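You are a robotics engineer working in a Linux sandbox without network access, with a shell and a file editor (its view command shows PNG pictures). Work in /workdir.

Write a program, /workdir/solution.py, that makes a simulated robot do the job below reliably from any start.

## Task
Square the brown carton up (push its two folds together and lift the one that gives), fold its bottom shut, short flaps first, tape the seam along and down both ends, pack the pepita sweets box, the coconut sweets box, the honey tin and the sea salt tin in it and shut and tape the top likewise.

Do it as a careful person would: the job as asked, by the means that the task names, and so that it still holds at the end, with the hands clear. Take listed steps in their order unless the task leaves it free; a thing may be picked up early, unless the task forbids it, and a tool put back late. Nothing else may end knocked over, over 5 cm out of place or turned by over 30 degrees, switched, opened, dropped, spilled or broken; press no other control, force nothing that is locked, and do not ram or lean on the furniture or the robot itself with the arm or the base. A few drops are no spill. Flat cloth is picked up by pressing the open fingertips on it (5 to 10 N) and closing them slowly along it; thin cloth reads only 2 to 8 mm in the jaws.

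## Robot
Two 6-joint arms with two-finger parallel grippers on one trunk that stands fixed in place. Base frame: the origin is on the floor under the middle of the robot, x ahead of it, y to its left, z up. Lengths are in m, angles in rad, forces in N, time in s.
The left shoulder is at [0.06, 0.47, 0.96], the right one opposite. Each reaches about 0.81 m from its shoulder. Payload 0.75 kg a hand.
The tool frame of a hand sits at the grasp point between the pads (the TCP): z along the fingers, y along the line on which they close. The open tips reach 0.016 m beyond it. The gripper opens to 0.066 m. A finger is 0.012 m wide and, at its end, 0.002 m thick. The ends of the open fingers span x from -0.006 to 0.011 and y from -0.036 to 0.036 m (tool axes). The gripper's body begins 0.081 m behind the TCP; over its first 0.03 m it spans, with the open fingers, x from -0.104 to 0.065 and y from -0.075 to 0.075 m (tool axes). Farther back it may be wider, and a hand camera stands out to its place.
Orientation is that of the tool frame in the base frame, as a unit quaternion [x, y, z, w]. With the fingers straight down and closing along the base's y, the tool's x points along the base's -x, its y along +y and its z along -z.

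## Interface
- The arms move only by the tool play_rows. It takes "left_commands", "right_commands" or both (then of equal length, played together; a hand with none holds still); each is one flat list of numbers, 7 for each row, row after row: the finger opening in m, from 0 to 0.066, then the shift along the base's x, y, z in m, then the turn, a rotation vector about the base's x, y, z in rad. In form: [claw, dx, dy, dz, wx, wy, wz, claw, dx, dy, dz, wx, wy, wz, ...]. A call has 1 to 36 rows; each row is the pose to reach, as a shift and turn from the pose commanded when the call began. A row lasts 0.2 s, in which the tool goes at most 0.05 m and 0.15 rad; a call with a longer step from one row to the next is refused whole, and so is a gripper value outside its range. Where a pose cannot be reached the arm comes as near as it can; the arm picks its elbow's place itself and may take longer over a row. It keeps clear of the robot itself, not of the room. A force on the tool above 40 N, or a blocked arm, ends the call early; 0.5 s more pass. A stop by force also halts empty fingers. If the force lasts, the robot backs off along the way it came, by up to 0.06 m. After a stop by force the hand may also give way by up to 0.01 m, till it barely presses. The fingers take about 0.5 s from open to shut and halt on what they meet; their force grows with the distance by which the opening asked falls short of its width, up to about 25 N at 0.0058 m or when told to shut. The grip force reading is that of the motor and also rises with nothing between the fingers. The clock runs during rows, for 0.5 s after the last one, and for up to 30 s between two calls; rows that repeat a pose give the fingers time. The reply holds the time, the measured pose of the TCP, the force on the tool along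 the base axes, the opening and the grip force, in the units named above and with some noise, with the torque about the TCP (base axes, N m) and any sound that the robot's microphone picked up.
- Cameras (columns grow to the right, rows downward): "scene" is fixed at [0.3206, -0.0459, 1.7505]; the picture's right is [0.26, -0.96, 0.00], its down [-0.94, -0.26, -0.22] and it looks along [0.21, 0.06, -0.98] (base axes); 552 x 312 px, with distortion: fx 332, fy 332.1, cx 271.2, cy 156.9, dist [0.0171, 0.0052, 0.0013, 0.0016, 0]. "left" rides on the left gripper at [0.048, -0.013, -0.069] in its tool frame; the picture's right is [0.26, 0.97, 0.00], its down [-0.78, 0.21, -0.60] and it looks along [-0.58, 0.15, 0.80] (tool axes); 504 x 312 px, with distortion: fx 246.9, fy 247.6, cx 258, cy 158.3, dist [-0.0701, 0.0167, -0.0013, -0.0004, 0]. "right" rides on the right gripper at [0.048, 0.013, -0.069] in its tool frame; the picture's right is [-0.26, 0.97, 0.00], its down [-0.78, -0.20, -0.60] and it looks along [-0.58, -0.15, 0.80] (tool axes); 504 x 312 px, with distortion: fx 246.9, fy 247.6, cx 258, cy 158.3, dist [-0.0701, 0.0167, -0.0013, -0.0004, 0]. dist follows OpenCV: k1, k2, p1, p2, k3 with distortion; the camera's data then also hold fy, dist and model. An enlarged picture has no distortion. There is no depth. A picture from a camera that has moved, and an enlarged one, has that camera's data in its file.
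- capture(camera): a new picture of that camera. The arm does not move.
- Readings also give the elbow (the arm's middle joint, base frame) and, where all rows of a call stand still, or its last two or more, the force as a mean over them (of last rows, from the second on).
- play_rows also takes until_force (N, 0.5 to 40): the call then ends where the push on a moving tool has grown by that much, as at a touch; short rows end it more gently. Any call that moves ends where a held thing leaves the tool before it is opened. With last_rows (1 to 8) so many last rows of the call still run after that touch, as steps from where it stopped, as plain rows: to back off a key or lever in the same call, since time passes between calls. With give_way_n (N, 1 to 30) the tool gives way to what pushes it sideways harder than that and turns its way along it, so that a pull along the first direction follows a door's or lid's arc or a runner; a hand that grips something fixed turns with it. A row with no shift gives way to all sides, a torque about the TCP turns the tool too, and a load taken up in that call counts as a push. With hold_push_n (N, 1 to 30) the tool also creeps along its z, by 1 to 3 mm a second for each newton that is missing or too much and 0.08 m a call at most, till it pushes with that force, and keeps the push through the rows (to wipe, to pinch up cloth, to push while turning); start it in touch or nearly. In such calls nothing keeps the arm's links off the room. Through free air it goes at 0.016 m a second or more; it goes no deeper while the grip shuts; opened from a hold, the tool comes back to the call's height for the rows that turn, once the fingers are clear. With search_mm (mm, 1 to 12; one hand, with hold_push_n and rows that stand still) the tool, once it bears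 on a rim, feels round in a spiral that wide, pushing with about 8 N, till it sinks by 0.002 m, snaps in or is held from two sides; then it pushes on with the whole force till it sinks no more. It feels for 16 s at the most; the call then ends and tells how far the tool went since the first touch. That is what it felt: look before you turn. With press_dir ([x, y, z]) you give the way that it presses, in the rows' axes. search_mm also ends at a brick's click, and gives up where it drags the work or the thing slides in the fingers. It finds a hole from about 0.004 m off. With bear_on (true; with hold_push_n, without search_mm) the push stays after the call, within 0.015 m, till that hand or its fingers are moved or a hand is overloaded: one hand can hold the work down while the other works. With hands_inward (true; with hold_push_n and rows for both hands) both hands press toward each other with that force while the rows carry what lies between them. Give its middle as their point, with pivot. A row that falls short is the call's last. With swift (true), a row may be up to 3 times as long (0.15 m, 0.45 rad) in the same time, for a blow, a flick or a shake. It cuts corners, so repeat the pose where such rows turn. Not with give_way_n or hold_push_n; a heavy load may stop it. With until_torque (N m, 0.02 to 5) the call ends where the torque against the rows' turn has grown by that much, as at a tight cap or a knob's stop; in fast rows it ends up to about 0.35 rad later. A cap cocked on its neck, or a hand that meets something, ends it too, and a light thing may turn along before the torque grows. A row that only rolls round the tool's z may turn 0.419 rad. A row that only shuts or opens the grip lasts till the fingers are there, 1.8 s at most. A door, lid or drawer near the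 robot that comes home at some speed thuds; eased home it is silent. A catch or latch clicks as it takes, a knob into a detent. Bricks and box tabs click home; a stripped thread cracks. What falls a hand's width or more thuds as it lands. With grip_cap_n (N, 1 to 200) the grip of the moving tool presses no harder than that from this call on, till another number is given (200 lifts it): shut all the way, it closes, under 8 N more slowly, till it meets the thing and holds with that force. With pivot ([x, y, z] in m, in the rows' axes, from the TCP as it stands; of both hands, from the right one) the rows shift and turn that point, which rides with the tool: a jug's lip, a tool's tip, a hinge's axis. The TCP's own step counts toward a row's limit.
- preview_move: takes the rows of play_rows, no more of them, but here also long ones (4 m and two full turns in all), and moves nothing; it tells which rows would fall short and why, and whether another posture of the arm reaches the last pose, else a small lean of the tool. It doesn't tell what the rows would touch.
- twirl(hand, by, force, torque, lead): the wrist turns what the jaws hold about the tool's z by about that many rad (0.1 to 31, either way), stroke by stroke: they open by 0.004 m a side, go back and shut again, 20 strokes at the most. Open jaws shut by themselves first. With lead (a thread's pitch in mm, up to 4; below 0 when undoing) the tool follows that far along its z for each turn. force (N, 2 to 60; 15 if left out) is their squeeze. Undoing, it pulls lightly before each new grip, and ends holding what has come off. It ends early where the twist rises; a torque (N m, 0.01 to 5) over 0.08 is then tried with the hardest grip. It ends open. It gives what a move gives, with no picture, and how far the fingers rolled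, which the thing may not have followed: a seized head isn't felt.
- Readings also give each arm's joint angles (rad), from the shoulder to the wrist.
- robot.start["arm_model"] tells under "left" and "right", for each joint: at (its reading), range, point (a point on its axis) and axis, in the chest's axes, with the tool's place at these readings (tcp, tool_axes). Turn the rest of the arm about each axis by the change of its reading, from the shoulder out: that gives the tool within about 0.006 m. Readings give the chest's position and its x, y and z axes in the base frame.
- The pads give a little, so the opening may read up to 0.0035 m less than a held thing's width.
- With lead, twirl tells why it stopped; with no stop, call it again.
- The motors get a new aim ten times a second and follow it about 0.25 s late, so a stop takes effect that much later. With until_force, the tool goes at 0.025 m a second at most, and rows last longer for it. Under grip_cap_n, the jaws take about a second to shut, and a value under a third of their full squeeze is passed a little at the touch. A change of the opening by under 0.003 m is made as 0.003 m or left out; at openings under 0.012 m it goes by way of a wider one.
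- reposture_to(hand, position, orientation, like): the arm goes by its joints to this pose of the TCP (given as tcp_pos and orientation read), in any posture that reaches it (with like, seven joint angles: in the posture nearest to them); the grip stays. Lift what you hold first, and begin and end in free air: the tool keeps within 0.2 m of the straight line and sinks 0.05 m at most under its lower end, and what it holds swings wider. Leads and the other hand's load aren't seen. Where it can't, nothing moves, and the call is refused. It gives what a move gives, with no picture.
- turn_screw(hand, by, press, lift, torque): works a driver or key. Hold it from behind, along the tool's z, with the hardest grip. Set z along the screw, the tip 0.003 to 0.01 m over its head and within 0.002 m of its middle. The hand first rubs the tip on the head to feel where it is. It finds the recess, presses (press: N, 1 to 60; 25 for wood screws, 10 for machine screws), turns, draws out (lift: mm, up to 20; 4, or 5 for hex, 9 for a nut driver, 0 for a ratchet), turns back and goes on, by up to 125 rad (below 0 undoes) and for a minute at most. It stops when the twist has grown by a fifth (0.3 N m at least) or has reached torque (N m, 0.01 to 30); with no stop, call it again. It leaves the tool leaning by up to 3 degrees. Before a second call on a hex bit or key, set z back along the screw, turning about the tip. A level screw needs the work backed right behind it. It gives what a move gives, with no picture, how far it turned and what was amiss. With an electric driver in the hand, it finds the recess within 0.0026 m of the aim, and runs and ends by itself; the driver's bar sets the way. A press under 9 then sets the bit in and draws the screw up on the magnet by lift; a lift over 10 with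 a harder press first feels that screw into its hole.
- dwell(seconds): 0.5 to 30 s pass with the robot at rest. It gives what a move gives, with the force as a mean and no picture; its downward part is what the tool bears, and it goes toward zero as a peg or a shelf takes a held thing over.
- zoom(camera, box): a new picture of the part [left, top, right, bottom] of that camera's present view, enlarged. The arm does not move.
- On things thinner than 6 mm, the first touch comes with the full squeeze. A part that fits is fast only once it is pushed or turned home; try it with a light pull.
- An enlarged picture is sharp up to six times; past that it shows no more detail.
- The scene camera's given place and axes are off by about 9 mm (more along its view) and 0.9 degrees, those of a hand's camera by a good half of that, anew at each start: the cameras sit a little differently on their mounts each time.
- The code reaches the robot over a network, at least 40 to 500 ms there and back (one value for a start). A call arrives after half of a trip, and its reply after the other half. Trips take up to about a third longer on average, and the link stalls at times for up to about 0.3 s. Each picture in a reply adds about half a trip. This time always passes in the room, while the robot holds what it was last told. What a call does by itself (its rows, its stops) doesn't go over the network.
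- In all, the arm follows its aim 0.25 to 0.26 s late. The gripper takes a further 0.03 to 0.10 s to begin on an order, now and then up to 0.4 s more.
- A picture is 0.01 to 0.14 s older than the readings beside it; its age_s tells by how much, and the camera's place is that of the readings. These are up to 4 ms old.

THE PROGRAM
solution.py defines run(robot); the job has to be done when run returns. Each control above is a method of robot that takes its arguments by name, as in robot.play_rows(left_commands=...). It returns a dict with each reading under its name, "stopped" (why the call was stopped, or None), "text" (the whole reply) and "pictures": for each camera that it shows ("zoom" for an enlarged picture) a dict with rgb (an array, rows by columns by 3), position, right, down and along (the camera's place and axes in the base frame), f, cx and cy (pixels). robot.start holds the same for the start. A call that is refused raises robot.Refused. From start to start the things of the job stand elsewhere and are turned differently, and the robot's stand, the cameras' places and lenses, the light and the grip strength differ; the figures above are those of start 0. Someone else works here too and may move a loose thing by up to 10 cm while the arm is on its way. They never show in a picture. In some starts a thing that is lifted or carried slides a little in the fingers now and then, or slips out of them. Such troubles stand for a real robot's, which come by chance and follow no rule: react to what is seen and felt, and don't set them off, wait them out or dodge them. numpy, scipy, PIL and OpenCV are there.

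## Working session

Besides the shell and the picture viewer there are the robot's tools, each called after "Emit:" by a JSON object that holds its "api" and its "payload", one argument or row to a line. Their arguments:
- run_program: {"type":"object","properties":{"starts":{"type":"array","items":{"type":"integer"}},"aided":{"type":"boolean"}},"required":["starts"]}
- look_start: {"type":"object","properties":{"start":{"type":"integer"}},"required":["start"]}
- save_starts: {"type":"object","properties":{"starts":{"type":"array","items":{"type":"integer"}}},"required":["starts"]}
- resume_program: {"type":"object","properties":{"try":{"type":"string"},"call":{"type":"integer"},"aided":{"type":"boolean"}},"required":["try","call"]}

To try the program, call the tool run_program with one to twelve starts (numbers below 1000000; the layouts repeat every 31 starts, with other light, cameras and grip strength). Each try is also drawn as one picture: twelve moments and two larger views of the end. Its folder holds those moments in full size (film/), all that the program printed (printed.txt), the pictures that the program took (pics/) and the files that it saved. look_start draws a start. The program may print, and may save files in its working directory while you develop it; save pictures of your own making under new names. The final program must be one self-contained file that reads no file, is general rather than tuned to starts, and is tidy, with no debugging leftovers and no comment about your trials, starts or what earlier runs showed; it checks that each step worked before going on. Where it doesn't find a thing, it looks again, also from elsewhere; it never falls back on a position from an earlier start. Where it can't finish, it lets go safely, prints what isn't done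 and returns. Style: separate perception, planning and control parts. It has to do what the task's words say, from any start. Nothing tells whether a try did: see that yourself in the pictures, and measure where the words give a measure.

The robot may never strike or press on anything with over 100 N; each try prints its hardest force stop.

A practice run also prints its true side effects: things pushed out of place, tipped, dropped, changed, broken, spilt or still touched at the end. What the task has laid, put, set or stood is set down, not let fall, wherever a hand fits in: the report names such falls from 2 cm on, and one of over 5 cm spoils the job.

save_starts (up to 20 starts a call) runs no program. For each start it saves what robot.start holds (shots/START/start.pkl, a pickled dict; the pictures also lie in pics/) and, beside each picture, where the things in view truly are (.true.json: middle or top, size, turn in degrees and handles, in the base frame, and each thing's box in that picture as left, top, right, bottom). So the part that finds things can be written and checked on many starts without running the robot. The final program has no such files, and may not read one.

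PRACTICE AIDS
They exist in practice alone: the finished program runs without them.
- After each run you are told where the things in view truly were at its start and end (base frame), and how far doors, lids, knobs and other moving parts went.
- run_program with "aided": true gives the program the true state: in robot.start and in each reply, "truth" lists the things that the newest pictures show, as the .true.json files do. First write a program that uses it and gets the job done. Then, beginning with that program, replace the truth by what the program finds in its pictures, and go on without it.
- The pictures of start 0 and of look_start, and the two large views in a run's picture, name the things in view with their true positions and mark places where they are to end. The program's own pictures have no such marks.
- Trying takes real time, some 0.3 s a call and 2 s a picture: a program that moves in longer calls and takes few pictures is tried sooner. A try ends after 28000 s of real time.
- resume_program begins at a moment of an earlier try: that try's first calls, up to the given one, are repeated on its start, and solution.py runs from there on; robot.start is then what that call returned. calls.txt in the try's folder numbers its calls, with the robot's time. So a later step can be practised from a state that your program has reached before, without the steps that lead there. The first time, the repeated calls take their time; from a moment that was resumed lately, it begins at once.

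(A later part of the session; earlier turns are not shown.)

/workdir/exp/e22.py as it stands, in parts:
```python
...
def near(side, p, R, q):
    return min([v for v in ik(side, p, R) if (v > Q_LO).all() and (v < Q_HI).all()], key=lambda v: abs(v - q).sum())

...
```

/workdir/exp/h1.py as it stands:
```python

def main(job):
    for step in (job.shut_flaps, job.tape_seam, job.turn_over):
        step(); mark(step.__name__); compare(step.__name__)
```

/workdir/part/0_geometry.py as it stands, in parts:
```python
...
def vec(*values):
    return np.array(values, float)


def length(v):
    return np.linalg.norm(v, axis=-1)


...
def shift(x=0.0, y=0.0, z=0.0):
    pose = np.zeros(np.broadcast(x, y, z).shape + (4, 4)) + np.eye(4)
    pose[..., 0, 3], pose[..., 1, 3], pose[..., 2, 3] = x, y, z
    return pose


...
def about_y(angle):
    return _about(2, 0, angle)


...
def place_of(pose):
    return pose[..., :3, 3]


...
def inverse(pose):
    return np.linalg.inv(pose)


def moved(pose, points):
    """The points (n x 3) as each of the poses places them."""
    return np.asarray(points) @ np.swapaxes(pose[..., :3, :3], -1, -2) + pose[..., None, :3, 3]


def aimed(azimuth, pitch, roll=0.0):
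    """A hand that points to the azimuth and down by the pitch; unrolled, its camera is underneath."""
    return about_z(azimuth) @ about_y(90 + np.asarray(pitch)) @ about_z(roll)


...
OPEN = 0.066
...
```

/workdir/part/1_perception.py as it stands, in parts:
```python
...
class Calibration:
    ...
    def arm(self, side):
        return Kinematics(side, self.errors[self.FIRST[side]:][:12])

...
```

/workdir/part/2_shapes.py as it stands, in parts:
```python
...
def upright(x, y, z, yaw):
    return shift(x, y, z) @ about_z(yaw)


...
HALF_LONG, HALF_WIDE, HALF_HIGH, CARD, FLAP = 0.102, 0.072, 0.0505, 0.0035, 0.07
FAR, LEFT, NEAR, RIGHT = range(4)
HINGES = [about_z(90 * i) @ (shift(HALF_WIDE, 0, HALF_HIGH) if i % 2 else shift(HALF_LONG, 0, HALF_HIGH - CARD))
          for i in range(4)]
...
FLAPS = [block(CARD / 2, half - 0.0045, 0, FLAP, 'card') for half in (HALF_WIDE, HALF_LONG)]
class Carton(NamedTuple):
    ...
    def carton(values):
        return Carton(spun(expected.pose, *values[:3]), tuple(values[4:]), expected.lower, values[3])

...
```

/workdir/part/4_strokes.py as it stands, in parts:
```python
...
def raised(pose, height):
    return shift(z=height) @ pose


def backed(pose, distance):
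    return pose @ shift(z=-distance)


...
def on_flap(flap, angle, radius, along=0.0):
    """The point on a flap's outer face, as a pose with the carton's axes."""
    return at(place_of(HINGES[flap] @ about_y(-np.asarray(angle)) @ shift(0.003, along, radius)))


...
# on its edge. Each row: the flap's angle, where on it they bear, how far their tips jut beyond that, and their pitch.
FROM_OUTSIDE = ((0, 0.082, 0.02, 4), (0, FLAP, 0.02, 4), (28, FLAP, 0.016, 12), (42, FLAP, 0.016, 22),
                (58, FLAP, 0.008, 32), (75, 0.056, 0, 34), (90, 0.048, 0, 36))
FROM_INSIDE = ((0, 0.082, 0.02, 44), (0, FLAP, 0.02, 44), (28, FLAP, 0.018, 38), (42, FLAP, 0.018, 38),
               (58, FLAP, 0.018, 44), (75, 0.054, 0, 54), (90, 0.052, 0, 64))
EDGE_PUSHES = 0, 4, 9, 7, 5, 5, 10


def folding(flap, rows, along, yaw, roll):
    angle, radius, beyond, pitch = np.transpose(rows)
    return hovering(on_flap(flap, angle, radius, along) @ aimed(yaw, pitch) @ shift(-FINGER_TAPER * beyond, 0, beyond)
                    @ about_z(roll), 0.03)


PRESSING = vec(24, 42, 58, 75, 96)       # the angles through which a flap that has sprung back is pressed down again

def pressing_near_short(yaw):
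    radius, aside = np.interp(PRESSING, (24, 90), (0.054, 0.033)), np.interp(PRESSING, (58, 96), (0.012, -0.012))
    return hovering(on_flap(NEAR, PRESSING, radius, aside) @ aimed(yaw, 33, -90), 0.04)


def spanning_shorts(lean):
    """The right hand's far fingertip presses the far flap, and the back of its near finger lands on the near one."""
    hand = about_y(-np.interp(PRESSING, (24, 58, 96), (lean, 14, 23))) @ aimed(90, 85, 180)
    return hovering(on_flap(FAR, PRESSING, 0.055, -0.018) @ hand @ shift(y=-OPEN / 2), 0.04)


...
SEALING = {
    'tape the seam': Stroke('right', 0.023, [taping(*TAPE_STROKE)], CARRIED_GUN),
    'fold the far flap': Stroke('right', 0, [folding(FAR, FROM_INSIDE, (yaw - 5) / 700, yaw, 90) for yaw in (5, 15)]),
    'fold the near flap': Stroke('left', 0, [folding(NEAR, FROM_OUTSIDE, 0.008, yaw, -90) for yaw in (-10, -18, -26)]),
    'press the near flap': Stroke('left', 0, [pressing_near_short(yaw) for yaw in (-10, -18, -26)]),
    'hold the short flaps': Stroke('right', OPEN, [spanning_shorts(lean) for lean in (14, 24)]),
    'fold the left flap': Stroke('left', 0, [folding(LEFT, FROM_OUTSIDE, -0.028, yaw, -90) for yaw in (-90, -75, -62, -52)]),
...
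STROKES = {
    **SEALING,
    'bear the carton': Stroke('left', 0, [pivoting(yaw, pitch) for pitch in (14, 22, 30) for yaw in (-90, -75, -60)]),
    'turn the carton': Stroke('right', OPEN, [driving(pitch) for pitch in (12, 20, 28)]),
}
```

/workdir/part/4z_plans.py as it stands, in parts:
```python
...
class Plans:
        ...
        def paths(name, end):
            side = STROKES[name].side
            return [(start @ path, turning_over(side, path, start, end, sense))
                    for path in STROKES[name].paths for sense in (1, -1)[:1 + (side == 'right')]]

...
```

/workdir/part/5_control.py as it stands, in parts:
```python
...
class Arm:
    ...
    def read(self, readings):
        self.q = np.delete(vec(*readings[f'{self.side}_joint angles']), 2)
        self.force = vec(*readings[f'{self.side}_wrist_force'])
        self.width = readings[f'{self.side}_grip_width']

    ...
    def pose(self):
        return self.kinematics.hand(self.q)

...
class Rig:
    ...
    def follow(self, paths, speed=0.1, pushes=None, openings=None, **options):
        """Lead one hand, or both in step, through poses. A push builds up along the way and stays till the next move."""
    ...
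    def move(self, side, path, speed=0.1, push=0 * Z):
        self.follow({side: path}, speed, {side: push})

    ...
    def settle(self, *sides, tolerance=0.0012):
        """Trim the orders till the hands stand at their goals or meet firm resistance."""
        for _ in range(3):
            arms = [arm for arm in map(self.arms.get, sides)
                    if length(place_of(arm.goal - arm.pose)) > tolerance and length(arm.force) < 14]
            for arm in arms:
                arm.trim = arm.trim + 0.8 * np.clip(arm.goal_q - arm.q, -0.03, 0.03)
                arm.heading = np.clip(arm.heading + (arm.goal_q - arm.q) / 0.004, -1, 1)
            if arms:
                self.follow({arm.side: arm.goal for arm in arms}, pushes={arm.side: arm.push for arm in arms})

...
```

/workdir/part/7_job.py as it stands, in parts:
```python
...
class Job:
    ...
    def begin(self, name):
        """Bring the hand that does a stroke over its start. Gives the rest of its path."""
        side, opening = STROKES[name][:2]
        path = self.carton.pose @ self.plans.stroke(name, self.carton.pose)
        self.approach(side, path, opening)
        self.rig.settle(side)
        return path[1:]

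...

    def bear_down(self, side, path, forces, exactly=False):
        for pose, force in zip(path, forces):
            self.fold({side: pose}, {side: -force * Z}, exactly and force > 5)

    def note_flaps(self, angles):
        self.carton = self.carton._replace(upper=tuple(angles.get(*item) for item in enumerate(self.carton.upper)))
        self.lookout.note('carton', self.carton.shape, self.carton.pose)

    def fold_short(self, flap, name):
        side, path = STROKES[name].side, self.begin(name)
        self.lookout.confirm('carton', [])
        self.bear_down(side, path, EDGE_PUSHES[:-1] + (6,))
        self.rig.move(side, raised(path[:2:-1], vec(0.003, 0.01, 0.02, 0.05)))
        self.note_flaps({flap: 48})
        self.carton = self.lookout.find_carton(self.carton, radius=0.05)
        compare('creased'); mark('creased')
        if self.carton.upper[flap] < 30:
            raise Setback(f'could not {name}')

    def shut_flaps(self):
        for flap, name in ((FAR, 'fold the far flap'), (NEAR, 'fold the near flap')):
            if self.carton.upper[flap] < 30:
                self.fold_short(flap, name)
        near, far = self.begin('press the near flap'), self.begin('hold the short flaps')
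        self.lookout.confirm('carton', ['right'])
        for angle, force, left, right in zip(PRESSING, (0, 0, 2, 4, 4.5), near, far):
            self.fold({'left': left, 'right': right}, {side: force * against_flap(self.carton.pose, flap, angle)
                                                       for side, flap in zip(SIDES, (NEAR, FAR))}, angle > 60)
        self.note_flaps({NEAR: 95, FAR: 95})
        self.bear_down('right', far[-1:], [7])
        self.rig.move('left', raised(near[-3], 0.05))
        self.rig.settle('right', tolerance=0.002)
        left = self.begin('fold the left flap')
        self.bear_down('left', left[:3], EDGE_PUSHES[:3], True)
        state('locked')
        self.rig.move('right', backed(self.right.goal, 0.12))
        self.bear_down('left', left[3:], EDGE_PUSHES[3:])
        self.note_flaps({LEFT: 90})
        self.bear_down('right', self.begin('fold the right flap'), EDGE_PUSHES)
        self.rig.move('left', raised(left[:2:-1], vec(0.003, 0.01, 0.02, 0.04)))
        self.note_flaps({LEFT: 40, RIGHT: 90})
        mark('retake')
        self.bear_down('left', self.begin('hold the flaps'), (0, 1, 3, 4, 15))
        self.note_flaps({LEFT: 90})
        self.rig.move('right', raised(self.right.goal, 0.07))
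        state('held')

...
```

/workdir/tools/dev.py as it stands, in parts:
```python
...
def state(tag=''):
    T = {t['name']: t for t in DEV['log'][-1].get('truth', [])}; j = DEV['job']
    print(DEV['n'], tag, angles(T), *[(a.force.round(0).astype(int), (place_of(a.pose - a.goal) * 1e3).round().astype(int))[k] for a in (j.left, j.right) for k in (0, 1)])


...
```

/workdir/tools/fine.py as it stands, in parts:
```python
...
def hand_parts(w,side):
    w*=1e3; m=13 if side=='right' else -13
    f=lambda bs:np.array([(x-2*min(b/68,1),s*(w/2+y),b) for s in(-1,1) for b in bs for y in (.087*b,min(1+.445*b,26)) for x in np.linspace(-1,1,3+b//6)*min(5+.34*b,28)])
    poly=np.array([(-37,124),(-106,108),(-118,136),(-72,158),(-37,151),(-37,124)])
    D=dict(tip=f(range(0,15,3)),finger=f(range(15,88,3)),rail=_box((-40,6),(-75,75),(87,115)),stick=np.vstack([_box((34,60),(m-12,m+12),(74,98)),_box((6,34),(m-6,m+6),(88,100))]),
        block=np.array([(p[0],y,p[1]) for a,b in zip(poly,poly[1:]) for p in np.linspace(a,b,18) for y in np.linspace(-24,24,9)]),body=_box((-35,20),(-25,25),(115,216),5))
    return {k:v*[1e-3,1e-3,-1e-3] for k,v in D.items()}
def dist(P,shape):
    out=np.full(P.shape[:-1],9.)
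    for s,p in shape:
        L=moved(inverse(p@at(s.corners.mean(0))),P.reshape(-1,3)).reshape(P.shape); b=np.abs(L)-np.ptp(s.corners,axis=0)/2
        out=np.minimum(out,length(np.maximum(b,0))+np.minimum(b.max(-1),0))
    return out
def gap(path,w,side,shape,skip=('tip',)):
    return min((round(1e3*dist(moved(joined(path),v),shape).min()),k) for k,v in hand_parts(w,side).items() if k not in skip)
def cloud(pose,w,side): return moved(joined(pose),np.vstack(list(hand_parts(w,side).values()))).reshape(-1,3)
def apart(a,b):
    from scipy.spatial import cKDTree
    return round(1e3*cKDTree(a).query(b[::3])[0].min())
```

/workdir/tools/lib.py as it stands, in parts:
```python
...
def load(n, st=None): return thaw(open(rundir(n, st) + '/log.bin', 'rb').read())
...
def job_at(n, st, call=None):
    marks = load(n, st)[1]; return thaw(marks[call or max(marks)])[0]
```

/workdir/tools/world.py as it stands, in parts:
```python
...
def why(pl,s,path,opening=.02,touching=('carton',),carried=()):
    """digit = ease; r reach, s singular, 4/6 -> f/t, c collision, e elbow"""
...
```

```bash
cd /workdir; tools/trace.py 53 168 175 | cut -c1-90;  tools/trace.py 53 192 200 | cut -c1-90; tools/trace.py 53 217 243
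```

```text
169 [0 0 0 0] LW80 L f[1 -1 0] e[-1 -1 -1] R f[1 1 1] e[1 1 1]
170 [1 1 1 0] LW80 R f[1 1 6] e[2 2 4]
171 [-11 -2 0 0] LB22 LW85 R f[3 2 6] e[2 0 4]
172 [-11 -2 0 0] LB36 LW85 R f[1 2 6] e[1 1 5]
173 [-12 -2 0 0] LB52 LW86 R f[0 -1 2] e[-1 2 7]
174 [-15 -2 0 -1] LB72 LW87 R f[-2 -1 3] e[1 1 3]
175 [-15 -2 0 -1] LB91 LW87 R f[-2 -1 4] e[0 1 1]
193 [0 0 0 0] LB45 LW88 L f[0 1 0] e[1 0 2] R f[0 1 -1] e[-1 -2 2]
194 [0 0 0 0] LB45 LW88 L f[0 0 4] e[2 1 2]
195 [1 -1 0 0] LB45 LW87 RB22 L f[-2 2 9] e[-1 -2 5]
196 [1 0 0 0] LB45 LW87 RB36 L f[1 2 6] e[-1 -2 6]
197 [0 3 1 0] FT3 LB45 LW87 RB47 L f[1 2 5] e[4 -1 9]
198 [-28 10 4 1] LB45 LW87 RB78 L f[3 -3 3] e[4 2 -1]
199 [-35 10 7 0] LB45 LW87 RB91 L f[0 2 4] e[3 2 -2]
200 [-27 6 0 1] LB45 LW87 RB46 L f[1 -5 -1] e[-1 -2 -6]
219 [0 0 0 0] LB45 LW87 RB46 L f[0 0 1] e[0 -2 5] R f[0 0 0] e[0 1 2]
220 [0 0 0 0] LB45 LW87 RB46 L f[0 1 1] e[2 1 4] R f[3 2 0] e[1 -1 -1]
221 [0 0 0 0] LB58 LW87 RB57 L f[0 -1 2] e[3 1 3] R f[4 2 1] e[2 -1 -1]
222 [-2 2 0 -1] LB74 LW87 RB74 L f[0 -5 2] e[2 -1 2] R f[4 3 2] e[2 0 1]
223 [-2 2 0 -1] LB74 LW87 RB76 L f[1 -1 2] e[1 2 0]
224 [-2 2 0 -1] LB90 LW87 RB95 L f[2 -3 2] e[-1 -1 1] R f[2 1 6] e[3 0 7]
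225 [-4 2 0 -2] LB90 LW87 RB95 R f[2 0 12] e[4 -1 6]
226 [-4 2 0 -2] LB90 LW87 RB96
227 [-2 3 0 -1] LB91 LW88 RB96 R f[3 -1 17] e[3 0 5]
228 [-3 1 1 -1] LB91 LW88 RB96 L f[-4 14 -8] e[-3 8 -21] R f[-1 -6 20] e[3 -3 5]
229 [-3 2 0 -1] LB91 LW88 RB96 L f[1 0 2] e[0 2 1]
230 [-3 2 0 -1] LB91 LW88 RB96 L f[0 0 0] e[0 1 3]
231 [-3 2 0 -1] LB91 LW88 RB96 L f[0 -1 2] e[0 1 3]
232 [-3 2 0 -1] LB91 LW88 RB96 L f[-2 1 0] e[-2 1 -3]
233 [-3 2 0 -1] LB91 LW88 RB96 L f[-2 1 1] e[0 -1 2]
234 [-3 2 0 -1] LB91 LW88 RB96 L f[1 -1 0] e[1 0 -2]
235 [-3 2 0 -1] LB91 LW88 RB96 L f[0 0 0] e[2 1 0]
236 [-3 2 0 -1] LB91 LW88 RB96 L f[0 0 5] e[2 1 2]
237 [-3 2 0 -1] FB23 LB91 LW88 RB96 L f[-2 4 9] e[2 1 5]
238 [-3 2 0 -1] FB24 LB91 LW88 RB96
239 [-3 2 0 -1] FB24 LB91 LW88 RB96 L f[3 -2 13] e[1 -1 4]
240 [-3 2 0 -1] FB24 LB91 LW88 RB96
241 [-10 0 0 -3] FB25 LB88 LW87 RB77 L f[2 -1 16] e[-3 -3 4] R f[0 0 -2] e[-2 0 -5]
242 [-7 -12 0 -3] KT7 FB26 FT-4 LB88 LW87 RB77 L f[-5 5 12] e[-1 -2 13]
243 [-7 -16 0 -3] KT10 FB27 FT-4 LB88 LW87 RB78 L f[-4 5 13] e[0 -4 25]
```

```bash
cd /workdir
python3 - <<'EOF'
s=open('part/4_strokes.py').read()
a=s.index("FROM_OUTSIDE = "); b=s.index("def folding(")
s=s[:a]+'''NEAR_FOLD = ((0, 0.082, 0.02, 4), (0, FLAP, 0.02, 4), (28, FLAP, 0.016, 12), (42, FLAP, 0.016, 20),
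             (58, FLAP, 0.016, 23), (75, FLAP, 0.016, 25), (92, FLAP, 0.016, 29))
LONG_FOLD = NEAR_FOLD[:3] + ((42, FLAP, 0.012, 22), (58, 0.061, 0, 32), (75, 0.054, 0, 34), (90, 0.05, 0, 36))
FAR_FOLD = ((0, 0.082, 0.02, 40), (0, FLAP, 0.02, 40), (28, FLAP, 0.02, 33), (42, FLAP, 0.02, 35),
            (58, FLAP, 0.018, 44), (75, 0.054, 0, 54), (90, 0.052, 0, 64))
EDGE_PUSHES = 0, 4, 9, 7, 5, 5, 6


'''+s[b:]
s=s.replace("FAR, FROM_INSIDE","FAR, FAR_FOLD").replace("NEAR, FROM_OUTSIDE","NEAR, NEAR_FOLD").replace("FROM_OUTSIDE","LONG_FOLD")
s=s.replace("LEFT, LONG_FOLD, -0.028","LEFT, LONG_FOLD, -0.04")
s=s.replace("vec(24, 42, 58, 75, 96)","vec(24, 42, 58, 75, 93)").replace("(58, 96), (0.012, -0.012)","(58, 93), (0.012, -0.008)")
s=s.replace("np.interp(PRESSING, (24, 58, 96), (lean, 14, 23))","np.interp(PRESSING, (24, 58), (lean, 16))").replace("PRESSING, 0.055, -0.018)","PRESSING, 0.059, -0.017)").replace("for lean in (14, 24)","for lean in (16, 26)")
open('part/4_strokes.py','w').write(s)
s=open('part/7_job.py').read()
s=s.replace("EDGE_PUSHES[:-1] + (6,)","EDGE_PUSHES")
a=s.index("        self.rig.move('left', raised(near[-3], 0.05))"); b=s.index("        self.rig.move('left', raised(left[:2:-1]")
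s=s[:a]+'''        self.rig.move('left', backed(near[-1], 0.06))
        self.rig.settle('right', tolerance=0.003)
        left = self.begin('fold the left flap')
        self.bear_down('left', left, EDGE_PUSHES)
        state('locked')
        self.rig.follow({'left': left[-1], 'right': backed(far[-1], 0.12)}, pushes={'left': -9 * Z})
        self.note_flaps({LEFT: 90})
        self.bear_down('right', self.begin('fold the right flap'), EDGE_PUSHES[:-1] + (10,))
'''+s[b:]
s=s.replace('''    def bear_down(self, side, path, forces, exactly=False):''','''    def bear_down(self, side, path, forces):''').replace(", exactly and force > 5)",")")
open('part/7_job.py','w').write(s)
s=open('part/5_control.py').read()
s=s.replace("length(arm.force) < 14","length(arm.force) < 10")
open('part/5_control.py','w').write(s)
EOF
cat > /tmp/a.py <<'EOF'
exec(open('/workdir/tools/fine.py').read())
def flap(i,a): return [(FLAPS[i%2],HINGES[i]@about_y(-a))]
h=STROKES['hold the short flaps'].paths[0][-1]
print([gap(h,OPEN,'right',flap(RIGHT,0),k) for k in ((),('rail','body','finger'))],[gap(h,OPEN,'right',flap(LEFT,a)) for a in (20,30,40,60,90)],next(a for a in range(135,60,-1) if gap(h,OPEN,'right',flap(NEAR,a),())[0]<=0))
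for p in STROKES['fold the left flap'].paths: print([apart(cloud(k,0,'left'),cloud(h,OPEN,'right')) for k in p],apart(cloud(p[-1],0,'left'),cloud(backed(h,np.linspace(0,.12,9)),OPEN,'right')))
for st,call in ((3,162),(2,161),(18,161)):
    j=job_at(50,st,call); P=j.plans
    print(st,{n[-10:]:''.join(why(j.planner,k.side,j.carton.pose@p,k.opening) for p in k.paths) for n,k in SEALING.items()})
EOF
python3 /tmp/a.py; tools/mk exp/h1.py 50/2:161 50/3:162
```

```text
[(4, 'rail'), (22, 'block')] [(10, 'stick'), (3, 'stick'), (8, 'stick'), (8, 'finger'), (8, 'finger')] 96
[46, 32, 30, 18, 13, 15, 18, 22] 22
[48, 36, 34, 17, 10, 8, 9, 15] 15
[48, 38, 37, 14, 5, 1, 1, 8] 8
[46, 38, 38, 11, 2, 1, 1, 3] 3
3 {'e the seam': '9', 'e far flap': '99', ' near flap': '999', 'hort flaps': '99', ' left flap': '599s', 'right flap': '99', ' the flaps': '999', 'the carton': '99s'}
2 {'e the seam': '4', 'e far flap': '97', ' near flap': '999', 'hort flaps': '99', ' left flap': '492s', 'right flap': '99', ' the flaps': '999', 'the carton': '99s'}
18 {'e the seam': '9', 'e far flap': '97', ' near flap': '.99', 'hort flaps': '99', ' left flap': '..3s', 'right flap': '99', ' the flaps': '799', 'the carton': '793'}
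```

```bash
cd /workdir && sed -i "s/(58, 0.061, 0, 32), (75, 0.054, 0, 34), (90, 0.05, 0, 36))/(58, 0.059, 0, 32), (75, 0.051, 0, 34), (90, 0.047, 0, 36))/" part/4_strokes.py && tools/mk exp/h1.py 50/2:161 50/3:162
```

```text
(no output)
```

Emit:
{"api": "resume_program", "payload": {
  "try": "050_start2",
  "call": 161,
  "aided": true
}}

```text
start 2: the program ran to its end; ended at 360 s after 82 calls; force stops 0; side effects: pc carton left bottom is still touched; pc carton right bottom is still touched; pc carton front bottom is still touched; picture: runs/054_start2/film.png
truly, at the start (base frame, m): brown carton middle [0.492, -0.148, 0.732], turned -74.0 degrees; pepita sweets box middle [0.483, 0.167, 0.753], turned 88.0 degrees; brown carton inside top [0.449, -0.16, 0.803], turned -74.0 degrees; coconut sweets box middle [0.575, 0.276, 0.758], turned 96.0 degrees; honey tin middle [0.579, 0.171, 0.759], turned 92.0 degrees; sea salt tin middle [0.479, 0.272, 0.759], turned 92.0 degrees; brown carton left bottom flap middle [0.404, -0.142, 0.738], turned to 0.0 degrees (shut 90.0, open 0.0); parts board middle [0.529, 0.219, 0.734], turned 92.0 degrees; brown carton front bottom flap middle [0.409, -0.172, 0.732], turned to 0.0 degrees (shut 90.0, open 0.0); brown carton left wall middle [0.483, -0.119, 0.738], turned to 2.0 degrees (shut 90.0, open 0.0); brown carton back bottom flap middle [0.449, -0.306, 0.741], turned to 0.0 degrees (shut 90.0, open 0.0); brown carton left top flap middle [0.563, -0.096, 0.738], turned to 0.0 degrees (shut 90.0, open 0.0); brown carton back wall middle [0.531, -0.282, 0.741], turned to 178.0 degrees (shut 90.0, open 0.0); brown carton front top flap middle [0.575, -0.124, 0.732], turned to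 0.0 degrees (shut 90.0, open 0.0); brown carton back top flap middle [0.614, -0.258, 0.741], turned to 0.0 degrees (shut 90.0, open 0.0)
truly, at the end (base frame, m): brown carton middle [0.475, -0.02, 0.851], turned 176.0 degrees; pepita sweets box middle [0.483, 0.167, 0.753], turned 88.0 degrees; brown carton inside top [0.47, -0.091, 0.896], turned 176.0 degrees; coconut sweets box middle [0.575, 0.276, 0.758], turned 96.0 degrees; honey tin middle [0.579, 0.171, 0.759], turned 92.0 degrees; sea salt tin middle [0.479, 0.272, 0.759], turned 92.0 degrees; brown carton left bottom flap middle [0.533, -0.094, 0.896], turned to 92.9 degrees (shut 90.0, open 0.0); brown carton back bottom flap middle [0.458, -0.162, 0.938], turned to -0.3 degrees (shut 90.0, open 0.0); brown carton front bottom flap middle [0.474, -0.038, 0.933], turned to 31.2 degrees (shut 90.0, open 0.0); brown carton back wall middle [0.458, -0.162, 0.851], turned to 92.8 degrees (shut 90.0, open 0.0); brown carton right bottom flap middle [0.4, -0.088, 0.897], turned to 91.9 degrees (shut 90.0, open 0.0); brown carton left wall middle [0.568, -0.098, 0.851], turned to 87.2 degrees (shut 90.0, open 0.0); brown carton right wall middle [0.365, -0.084, 0.851], turned to 87.2 degrees (shut 90.0, open 0.0); brown carton back top flap middle [0.458, -0.163, 0.765], turned to -0.4 degrees (shut 90.0, open 0.0); brown carton left top flap middle [0.568, -0.099, 0.769], turned to 0.0 degrees (shut 90.0, open 0.0); brown carton front top flap middle [0.475, -0.022, 0.765], turned to 4.4 degrees (shut 90.0, open 0.0)
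truly, parts that move: brown carton left bottom flap turns from 90 (shut) to 0 (open) degrees: 0 at the start, -0.1 to 98.1 on the way, 92.9 at the end; brown carton front bottom flap turns from 90 (shut) to 0 (open) degrees: 0 at the start, -1.9 to 32.1 on the way, 31.2 at the end; brown carton left wall turns from 90 (shut) to 0 (open) degrees: 2 at the start, 2 to 87.4 on the way, 87.2 at the end; brown carton back bottom flap turns from 90 (shut) to 0 (open) degrees: 0 at the start, -0.3 to 0 on the way, -0.3 at the end; brown carton left top flap turns from 90 (shut) to 0 (open) degrees: 0 at the start, 0 to 0 on the way, 0 at the end; brown carton back wall turns from 90 (shut) to 0 (open) degrees: 178 at the start, 92.6 to 178 on the way, 92.8 at the end; brown carton front top flap turns from 90 (shut) to 0 (open) degrees: 0 at the start, 0 to 4.4 on the way, 4.4 at the end; brown carton back top flap turns from 90 (shut) to 0 (open) degrees: 0 at the start, -0.4 to 2.5 on the way, -0.4 at the end
185 t290 creased carton [ 0.476 -0.097  0.85 ] yaw -1.4 sk 3 fl [46 -2  3  1] | true [ 0.481 -0.032  0.851] 178.0 KTF=1 FBF=-2 LBF=45 LW=87 RBF=1
208 t318 creased carton [ 0.475 -0.091  0.85 ] yaw -1.5 sk 3 fl [46 -1 48  1] | true [ 0.48  -0.026  0.851] 178.0 FBF=-1 FTF=2 LBF=45 LW=87 RBF=47
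243 SETBACK a flap has jammed shut_flaps:1720>bear_down:1689>fold:1685

calls 243 t 360.2
```

```bash
cd /workdir && tools/trace.py 54 219 243 | sed -n '1,10p;19,30p'; cat > /tmp/a.py <<'EOF'
exec(open('/workdir/tools/fine.py').read())
log=load(54)[0]; j=job_at(54,2)
def flap(i,a): return [(FLAPS[i%2],HINGES[i]@about_y(-a))]
def true(n):
    e=[e for e in log if e['n']==n][0]; c=[t for t in e['truth'] if t['name']=='brown carton'][0]
    return upright(*c['centre'],c['yaw']+180)@shift(y=-.072),e
a,_=true(208)
for n in (240,241,242,243):
    b,e=true(n); C=b@inverse(a)@j.carton.pose; h=inverse(C)@e['arms']['right'][1]; l=inverse(C)@e['arms']['left'][1]
    print(n,place_of(h),[(k,round(1e3*dist(moved(h,v),flap(LEFT,31)).min())) for k,v in hand_parts(OPEN,'right').items()],apart(cloud(h,OPEN,'right'),cloud(l,0,'left')))
EOF
python3 /tmp/a.py
```

```text
221 [0 0 0 0] LB45 LW87 RB47 L f[0 0 2] e[-2 -1 5] R f[1 1 0] e[1 2 7]
222 [0 0 0 0] LB45 LW87 RB47 L f[-2 3 0] e[0 2 3] R f[3 3 0] e[2 -1 -2]
223 [-1 0 0 -1] LB58 LW87 RB56 L f[-1 1 1] e[2 1 4] R f[4 2 2] e[2 -1 -1]
224 [-1 1 0 -1] LB73 LW87 RB73 L f[1 -5 3] e[1 -1 2] R f[5 1 4] e[3 0 2]
225 [-2 0 0 -1] LB73 LW87 RB74
226 [-4 0 0 -2] LB74 LW87 RB74 R f[3 0 2] e[1 -2 1]
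227 [-4 0 0 -2] LB74 LW87 RB74
228 [-5 0 0 -2] LB93 LW87 RB93 L f[2 -5 2] e[-2 -1 1] R f[2 1 4] e[2 -2 1]
229 [-6 -1 0 -2] LB97 LW87 RB96 L f[1 -1 0] e[-3 -1 0] R f[1 0 4] e[1 -4 -2]
230 [-7 -1 0 -2] LB98 LW87 RB96 L f[0 -4 0] e[-2 -3 -3]
239 [-7 3 0 -2] LB94 LW87 RB93 L f[0 0 2] e[1 0 1]
240 [-7 3 0 -2] LB94 LW87 RB92 L f[-1 0 5] e[0 0 5]
241 [-7 3 0 -2] FB23 LB93 LW87 RB92 L f[-4 3 9] e[1 0 7]
242 [-7 3 0 -2] FB32 LB93 LW87 RB92 L f[-3 2 8] e[1 -1 9]
243 [-8 6 0 -2] FB31 FT4 LB93 LW87 RB92 L f[1 -1 12] e[5 -5 27] R f[2 1 2] e[0 4 2]
240 [ 0.0186 -0.0186  0.0385] [('tip', 63), ('finger', 33), ('rail', 57), ('stick', 5), ('block', 110), ('body', 57)] 33
241 [ 0.0188 -0.0188  0.0385] [('tip', 63), ('finger', 33), ('rail', 57), ('stick', 5), ('block', 110), ('body', 57)] 16
242 [ 0.0192 -0.0184  0.0392] [('tip', 62), ('finger', 33), ('rail', 57), ('stick', 5), ('block', 110), ('body', 57)] 8
243 [ 0.0191 -0.0179  0.0395] [('tip', 61), ('finger', 33), ('rail', 57), ('stick', 6), ('block', 110), ('body', 57)] 10
```

```bash
cd /workdir; sed -i 's/_box((34,60),(m-12,m+12),(74,98))/_box((34,60),(m-15,m+15),(74,98)),_box((44,58),(m-15,m+15),(64,74))/' tools/fine.py; cat > /tmp/a.py <<'EOF'
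exec(open('/workdir/tools/fine.py').read())
def flap(i,a): return [(FLAPS[i%2],HINGES[i]@about_y(-a))]
for run,ref,ns in ((53,209,(227,235)),(54,208,(230,243))):
  log=load(run)[0]; j=job_at(run,2)
  def true(n):
    e=[e for e in log if e['n']==n][0]; c=[t for t in e['truth'] if t['name']=='brown carton'][0]
    return upright(*c['centre'],c['yaw']+180)@shift(y=-.072),e
  a,_=true(ref)
  for n in ns:
    b,e=true(n); C=b@inverse(a)@j.carton.pose; h=inverse(C)@e['arms']['right'][1]
    print(n,place_of(h),[(k,round(1e3*dist(moved(h,v),flap(RIGHT,0)).min())) for k,v in hand_parts(OPEN,'right').items()],gap(h,OPEN,'right',flap(LEFT,31)))
for roll in (180,0):
 for lean in (12,16):
  for pitch,y in ((85,-.017),(78,-.012),(74,-.008),(70,-.004),(64,.003)) if roll else ((85,0),(95,-.018),(102,-.03),(108,-.045)):
    h=on_flap(FAR,92,.059,y)@about_y(-lean)@aimed(90,pitch,roll)@shift(y=OPEN/2*(1 if roll==0 else -1))
    print(roll,lean,pitch,y,[gap(h,OPEN,'right',flap(RIGHT,0),k) for k in ((),('rail','body','finger'))],min(gap(h,OPEN,'right',flap(LEFT,a))+(a,) for a in range(0,50,3)))
EOF
python3 /tmp/a.py
```

```text
227 [ 0.0223 -0.0209  0.0364] [('tip', 39), ('finger', 10), ('rail', -2), ('stick', 46), ('block', 15), ('body', 8)] (3, 'stick')
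235 [ 0.0229 -0.0212  0.0364] [('tip', 39), ('finger', 10), ('rail', -2), ('stick', 46), ('block', 15), ('body', 9)] (3, 'stick')
230 [ 0.0179 -0.0187  0.0348] [('tip', 42), ('finger', 12), ('rail', -1), ('stick', 50), ('block', 21), ('body', 16)] (0, 'stick')
243 [ 0.0191 -0.0179  0.0395] [('tip', 42), ('finger', 11), ('rail', -2), ('stick', 49), ('block', 24), ('body', 19)] (1, 'stick')
180 12 85 -0.017 [(5, 'rail'), (29, 'block')] (-1, 'stick', 33)
180 12 78 -0.012 [(-2, 'rail'), (24, 'block')] (5, 'stick', 30)
180 12 74 -0.008 [(-1, 'rail'), (21, 'block')] (8, 'stick', 30)
180 12 70 -0.004 [(-1, 'rail'), (19, 'block')] (11, 'stick', 30)
180 12 64 0.003 [(-2, 'rail'), (14, 'block')] (14, 'stick', 30)
180 16 85 -0.017 [(4, 'rail'), (23, 'block')] (-2, 'stick', 33)
180 16 78 -0.012 [(-2, 'rail'), (19, 'block')] (2, 'stick', 33)
180 16 74 -0.008 [(-1, 'rail'), (16, 'block')] (5, 'stick', 33)
180 16 70 -0.004 [(-1, 'rail'), (14, 'block')] (8, 'stick', 30)
180 16 64 0.003 [(-2, 'rail'), (11, 'block')] (11, 'stick', 30)
0 12 85 0 [(3, 'stick'), (3, 'stick')] (-2, 'finger', 45)
0 12 95 -0.018 [(-1, 'stick'), (-1, 'stick')] (1, 'finger', 48)
0 12 102 -0.03 [(-2, 'stick'), (-2, 'stick')] (-2, 'rail', 42)
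0 12 108 -0.045 [(-1, 'stick'), (-1, 'stick')] (-1, 'block', 0)
0 16 85 0 [(2, 'stick'), (2, 'stick')] (-2, 'finger', 48)
0 16 95 -0.018 [(-1, 'stick'), (-1, 'stick')] (-2, 'rail', 39)
0 16 102 -0.03 [(-2, 'stick'), (-2, 'stick')] (-2, 'rail', 39)
0 16 108 -0.045 [(-2, 'stick'), (-2, 'stick')] (-2, 'rail', 48)
```

```bash
cd /workdir; ls; wc -l part/*.py
```

```text
__pycache__
exp
part
pics
runs
shots
solution.py
src
start0
tools
  191 part/0_geometry.py
  222 part/1_perception.py
  269 part/2_shapes.py
  162 part/3_planning.py
  239 part/4_strokes.py
  149 part/4z_plans.py
  178 part/5_control.py
  130 part/6_lookout.py
  264 part/7_job.py
 1804 total
```

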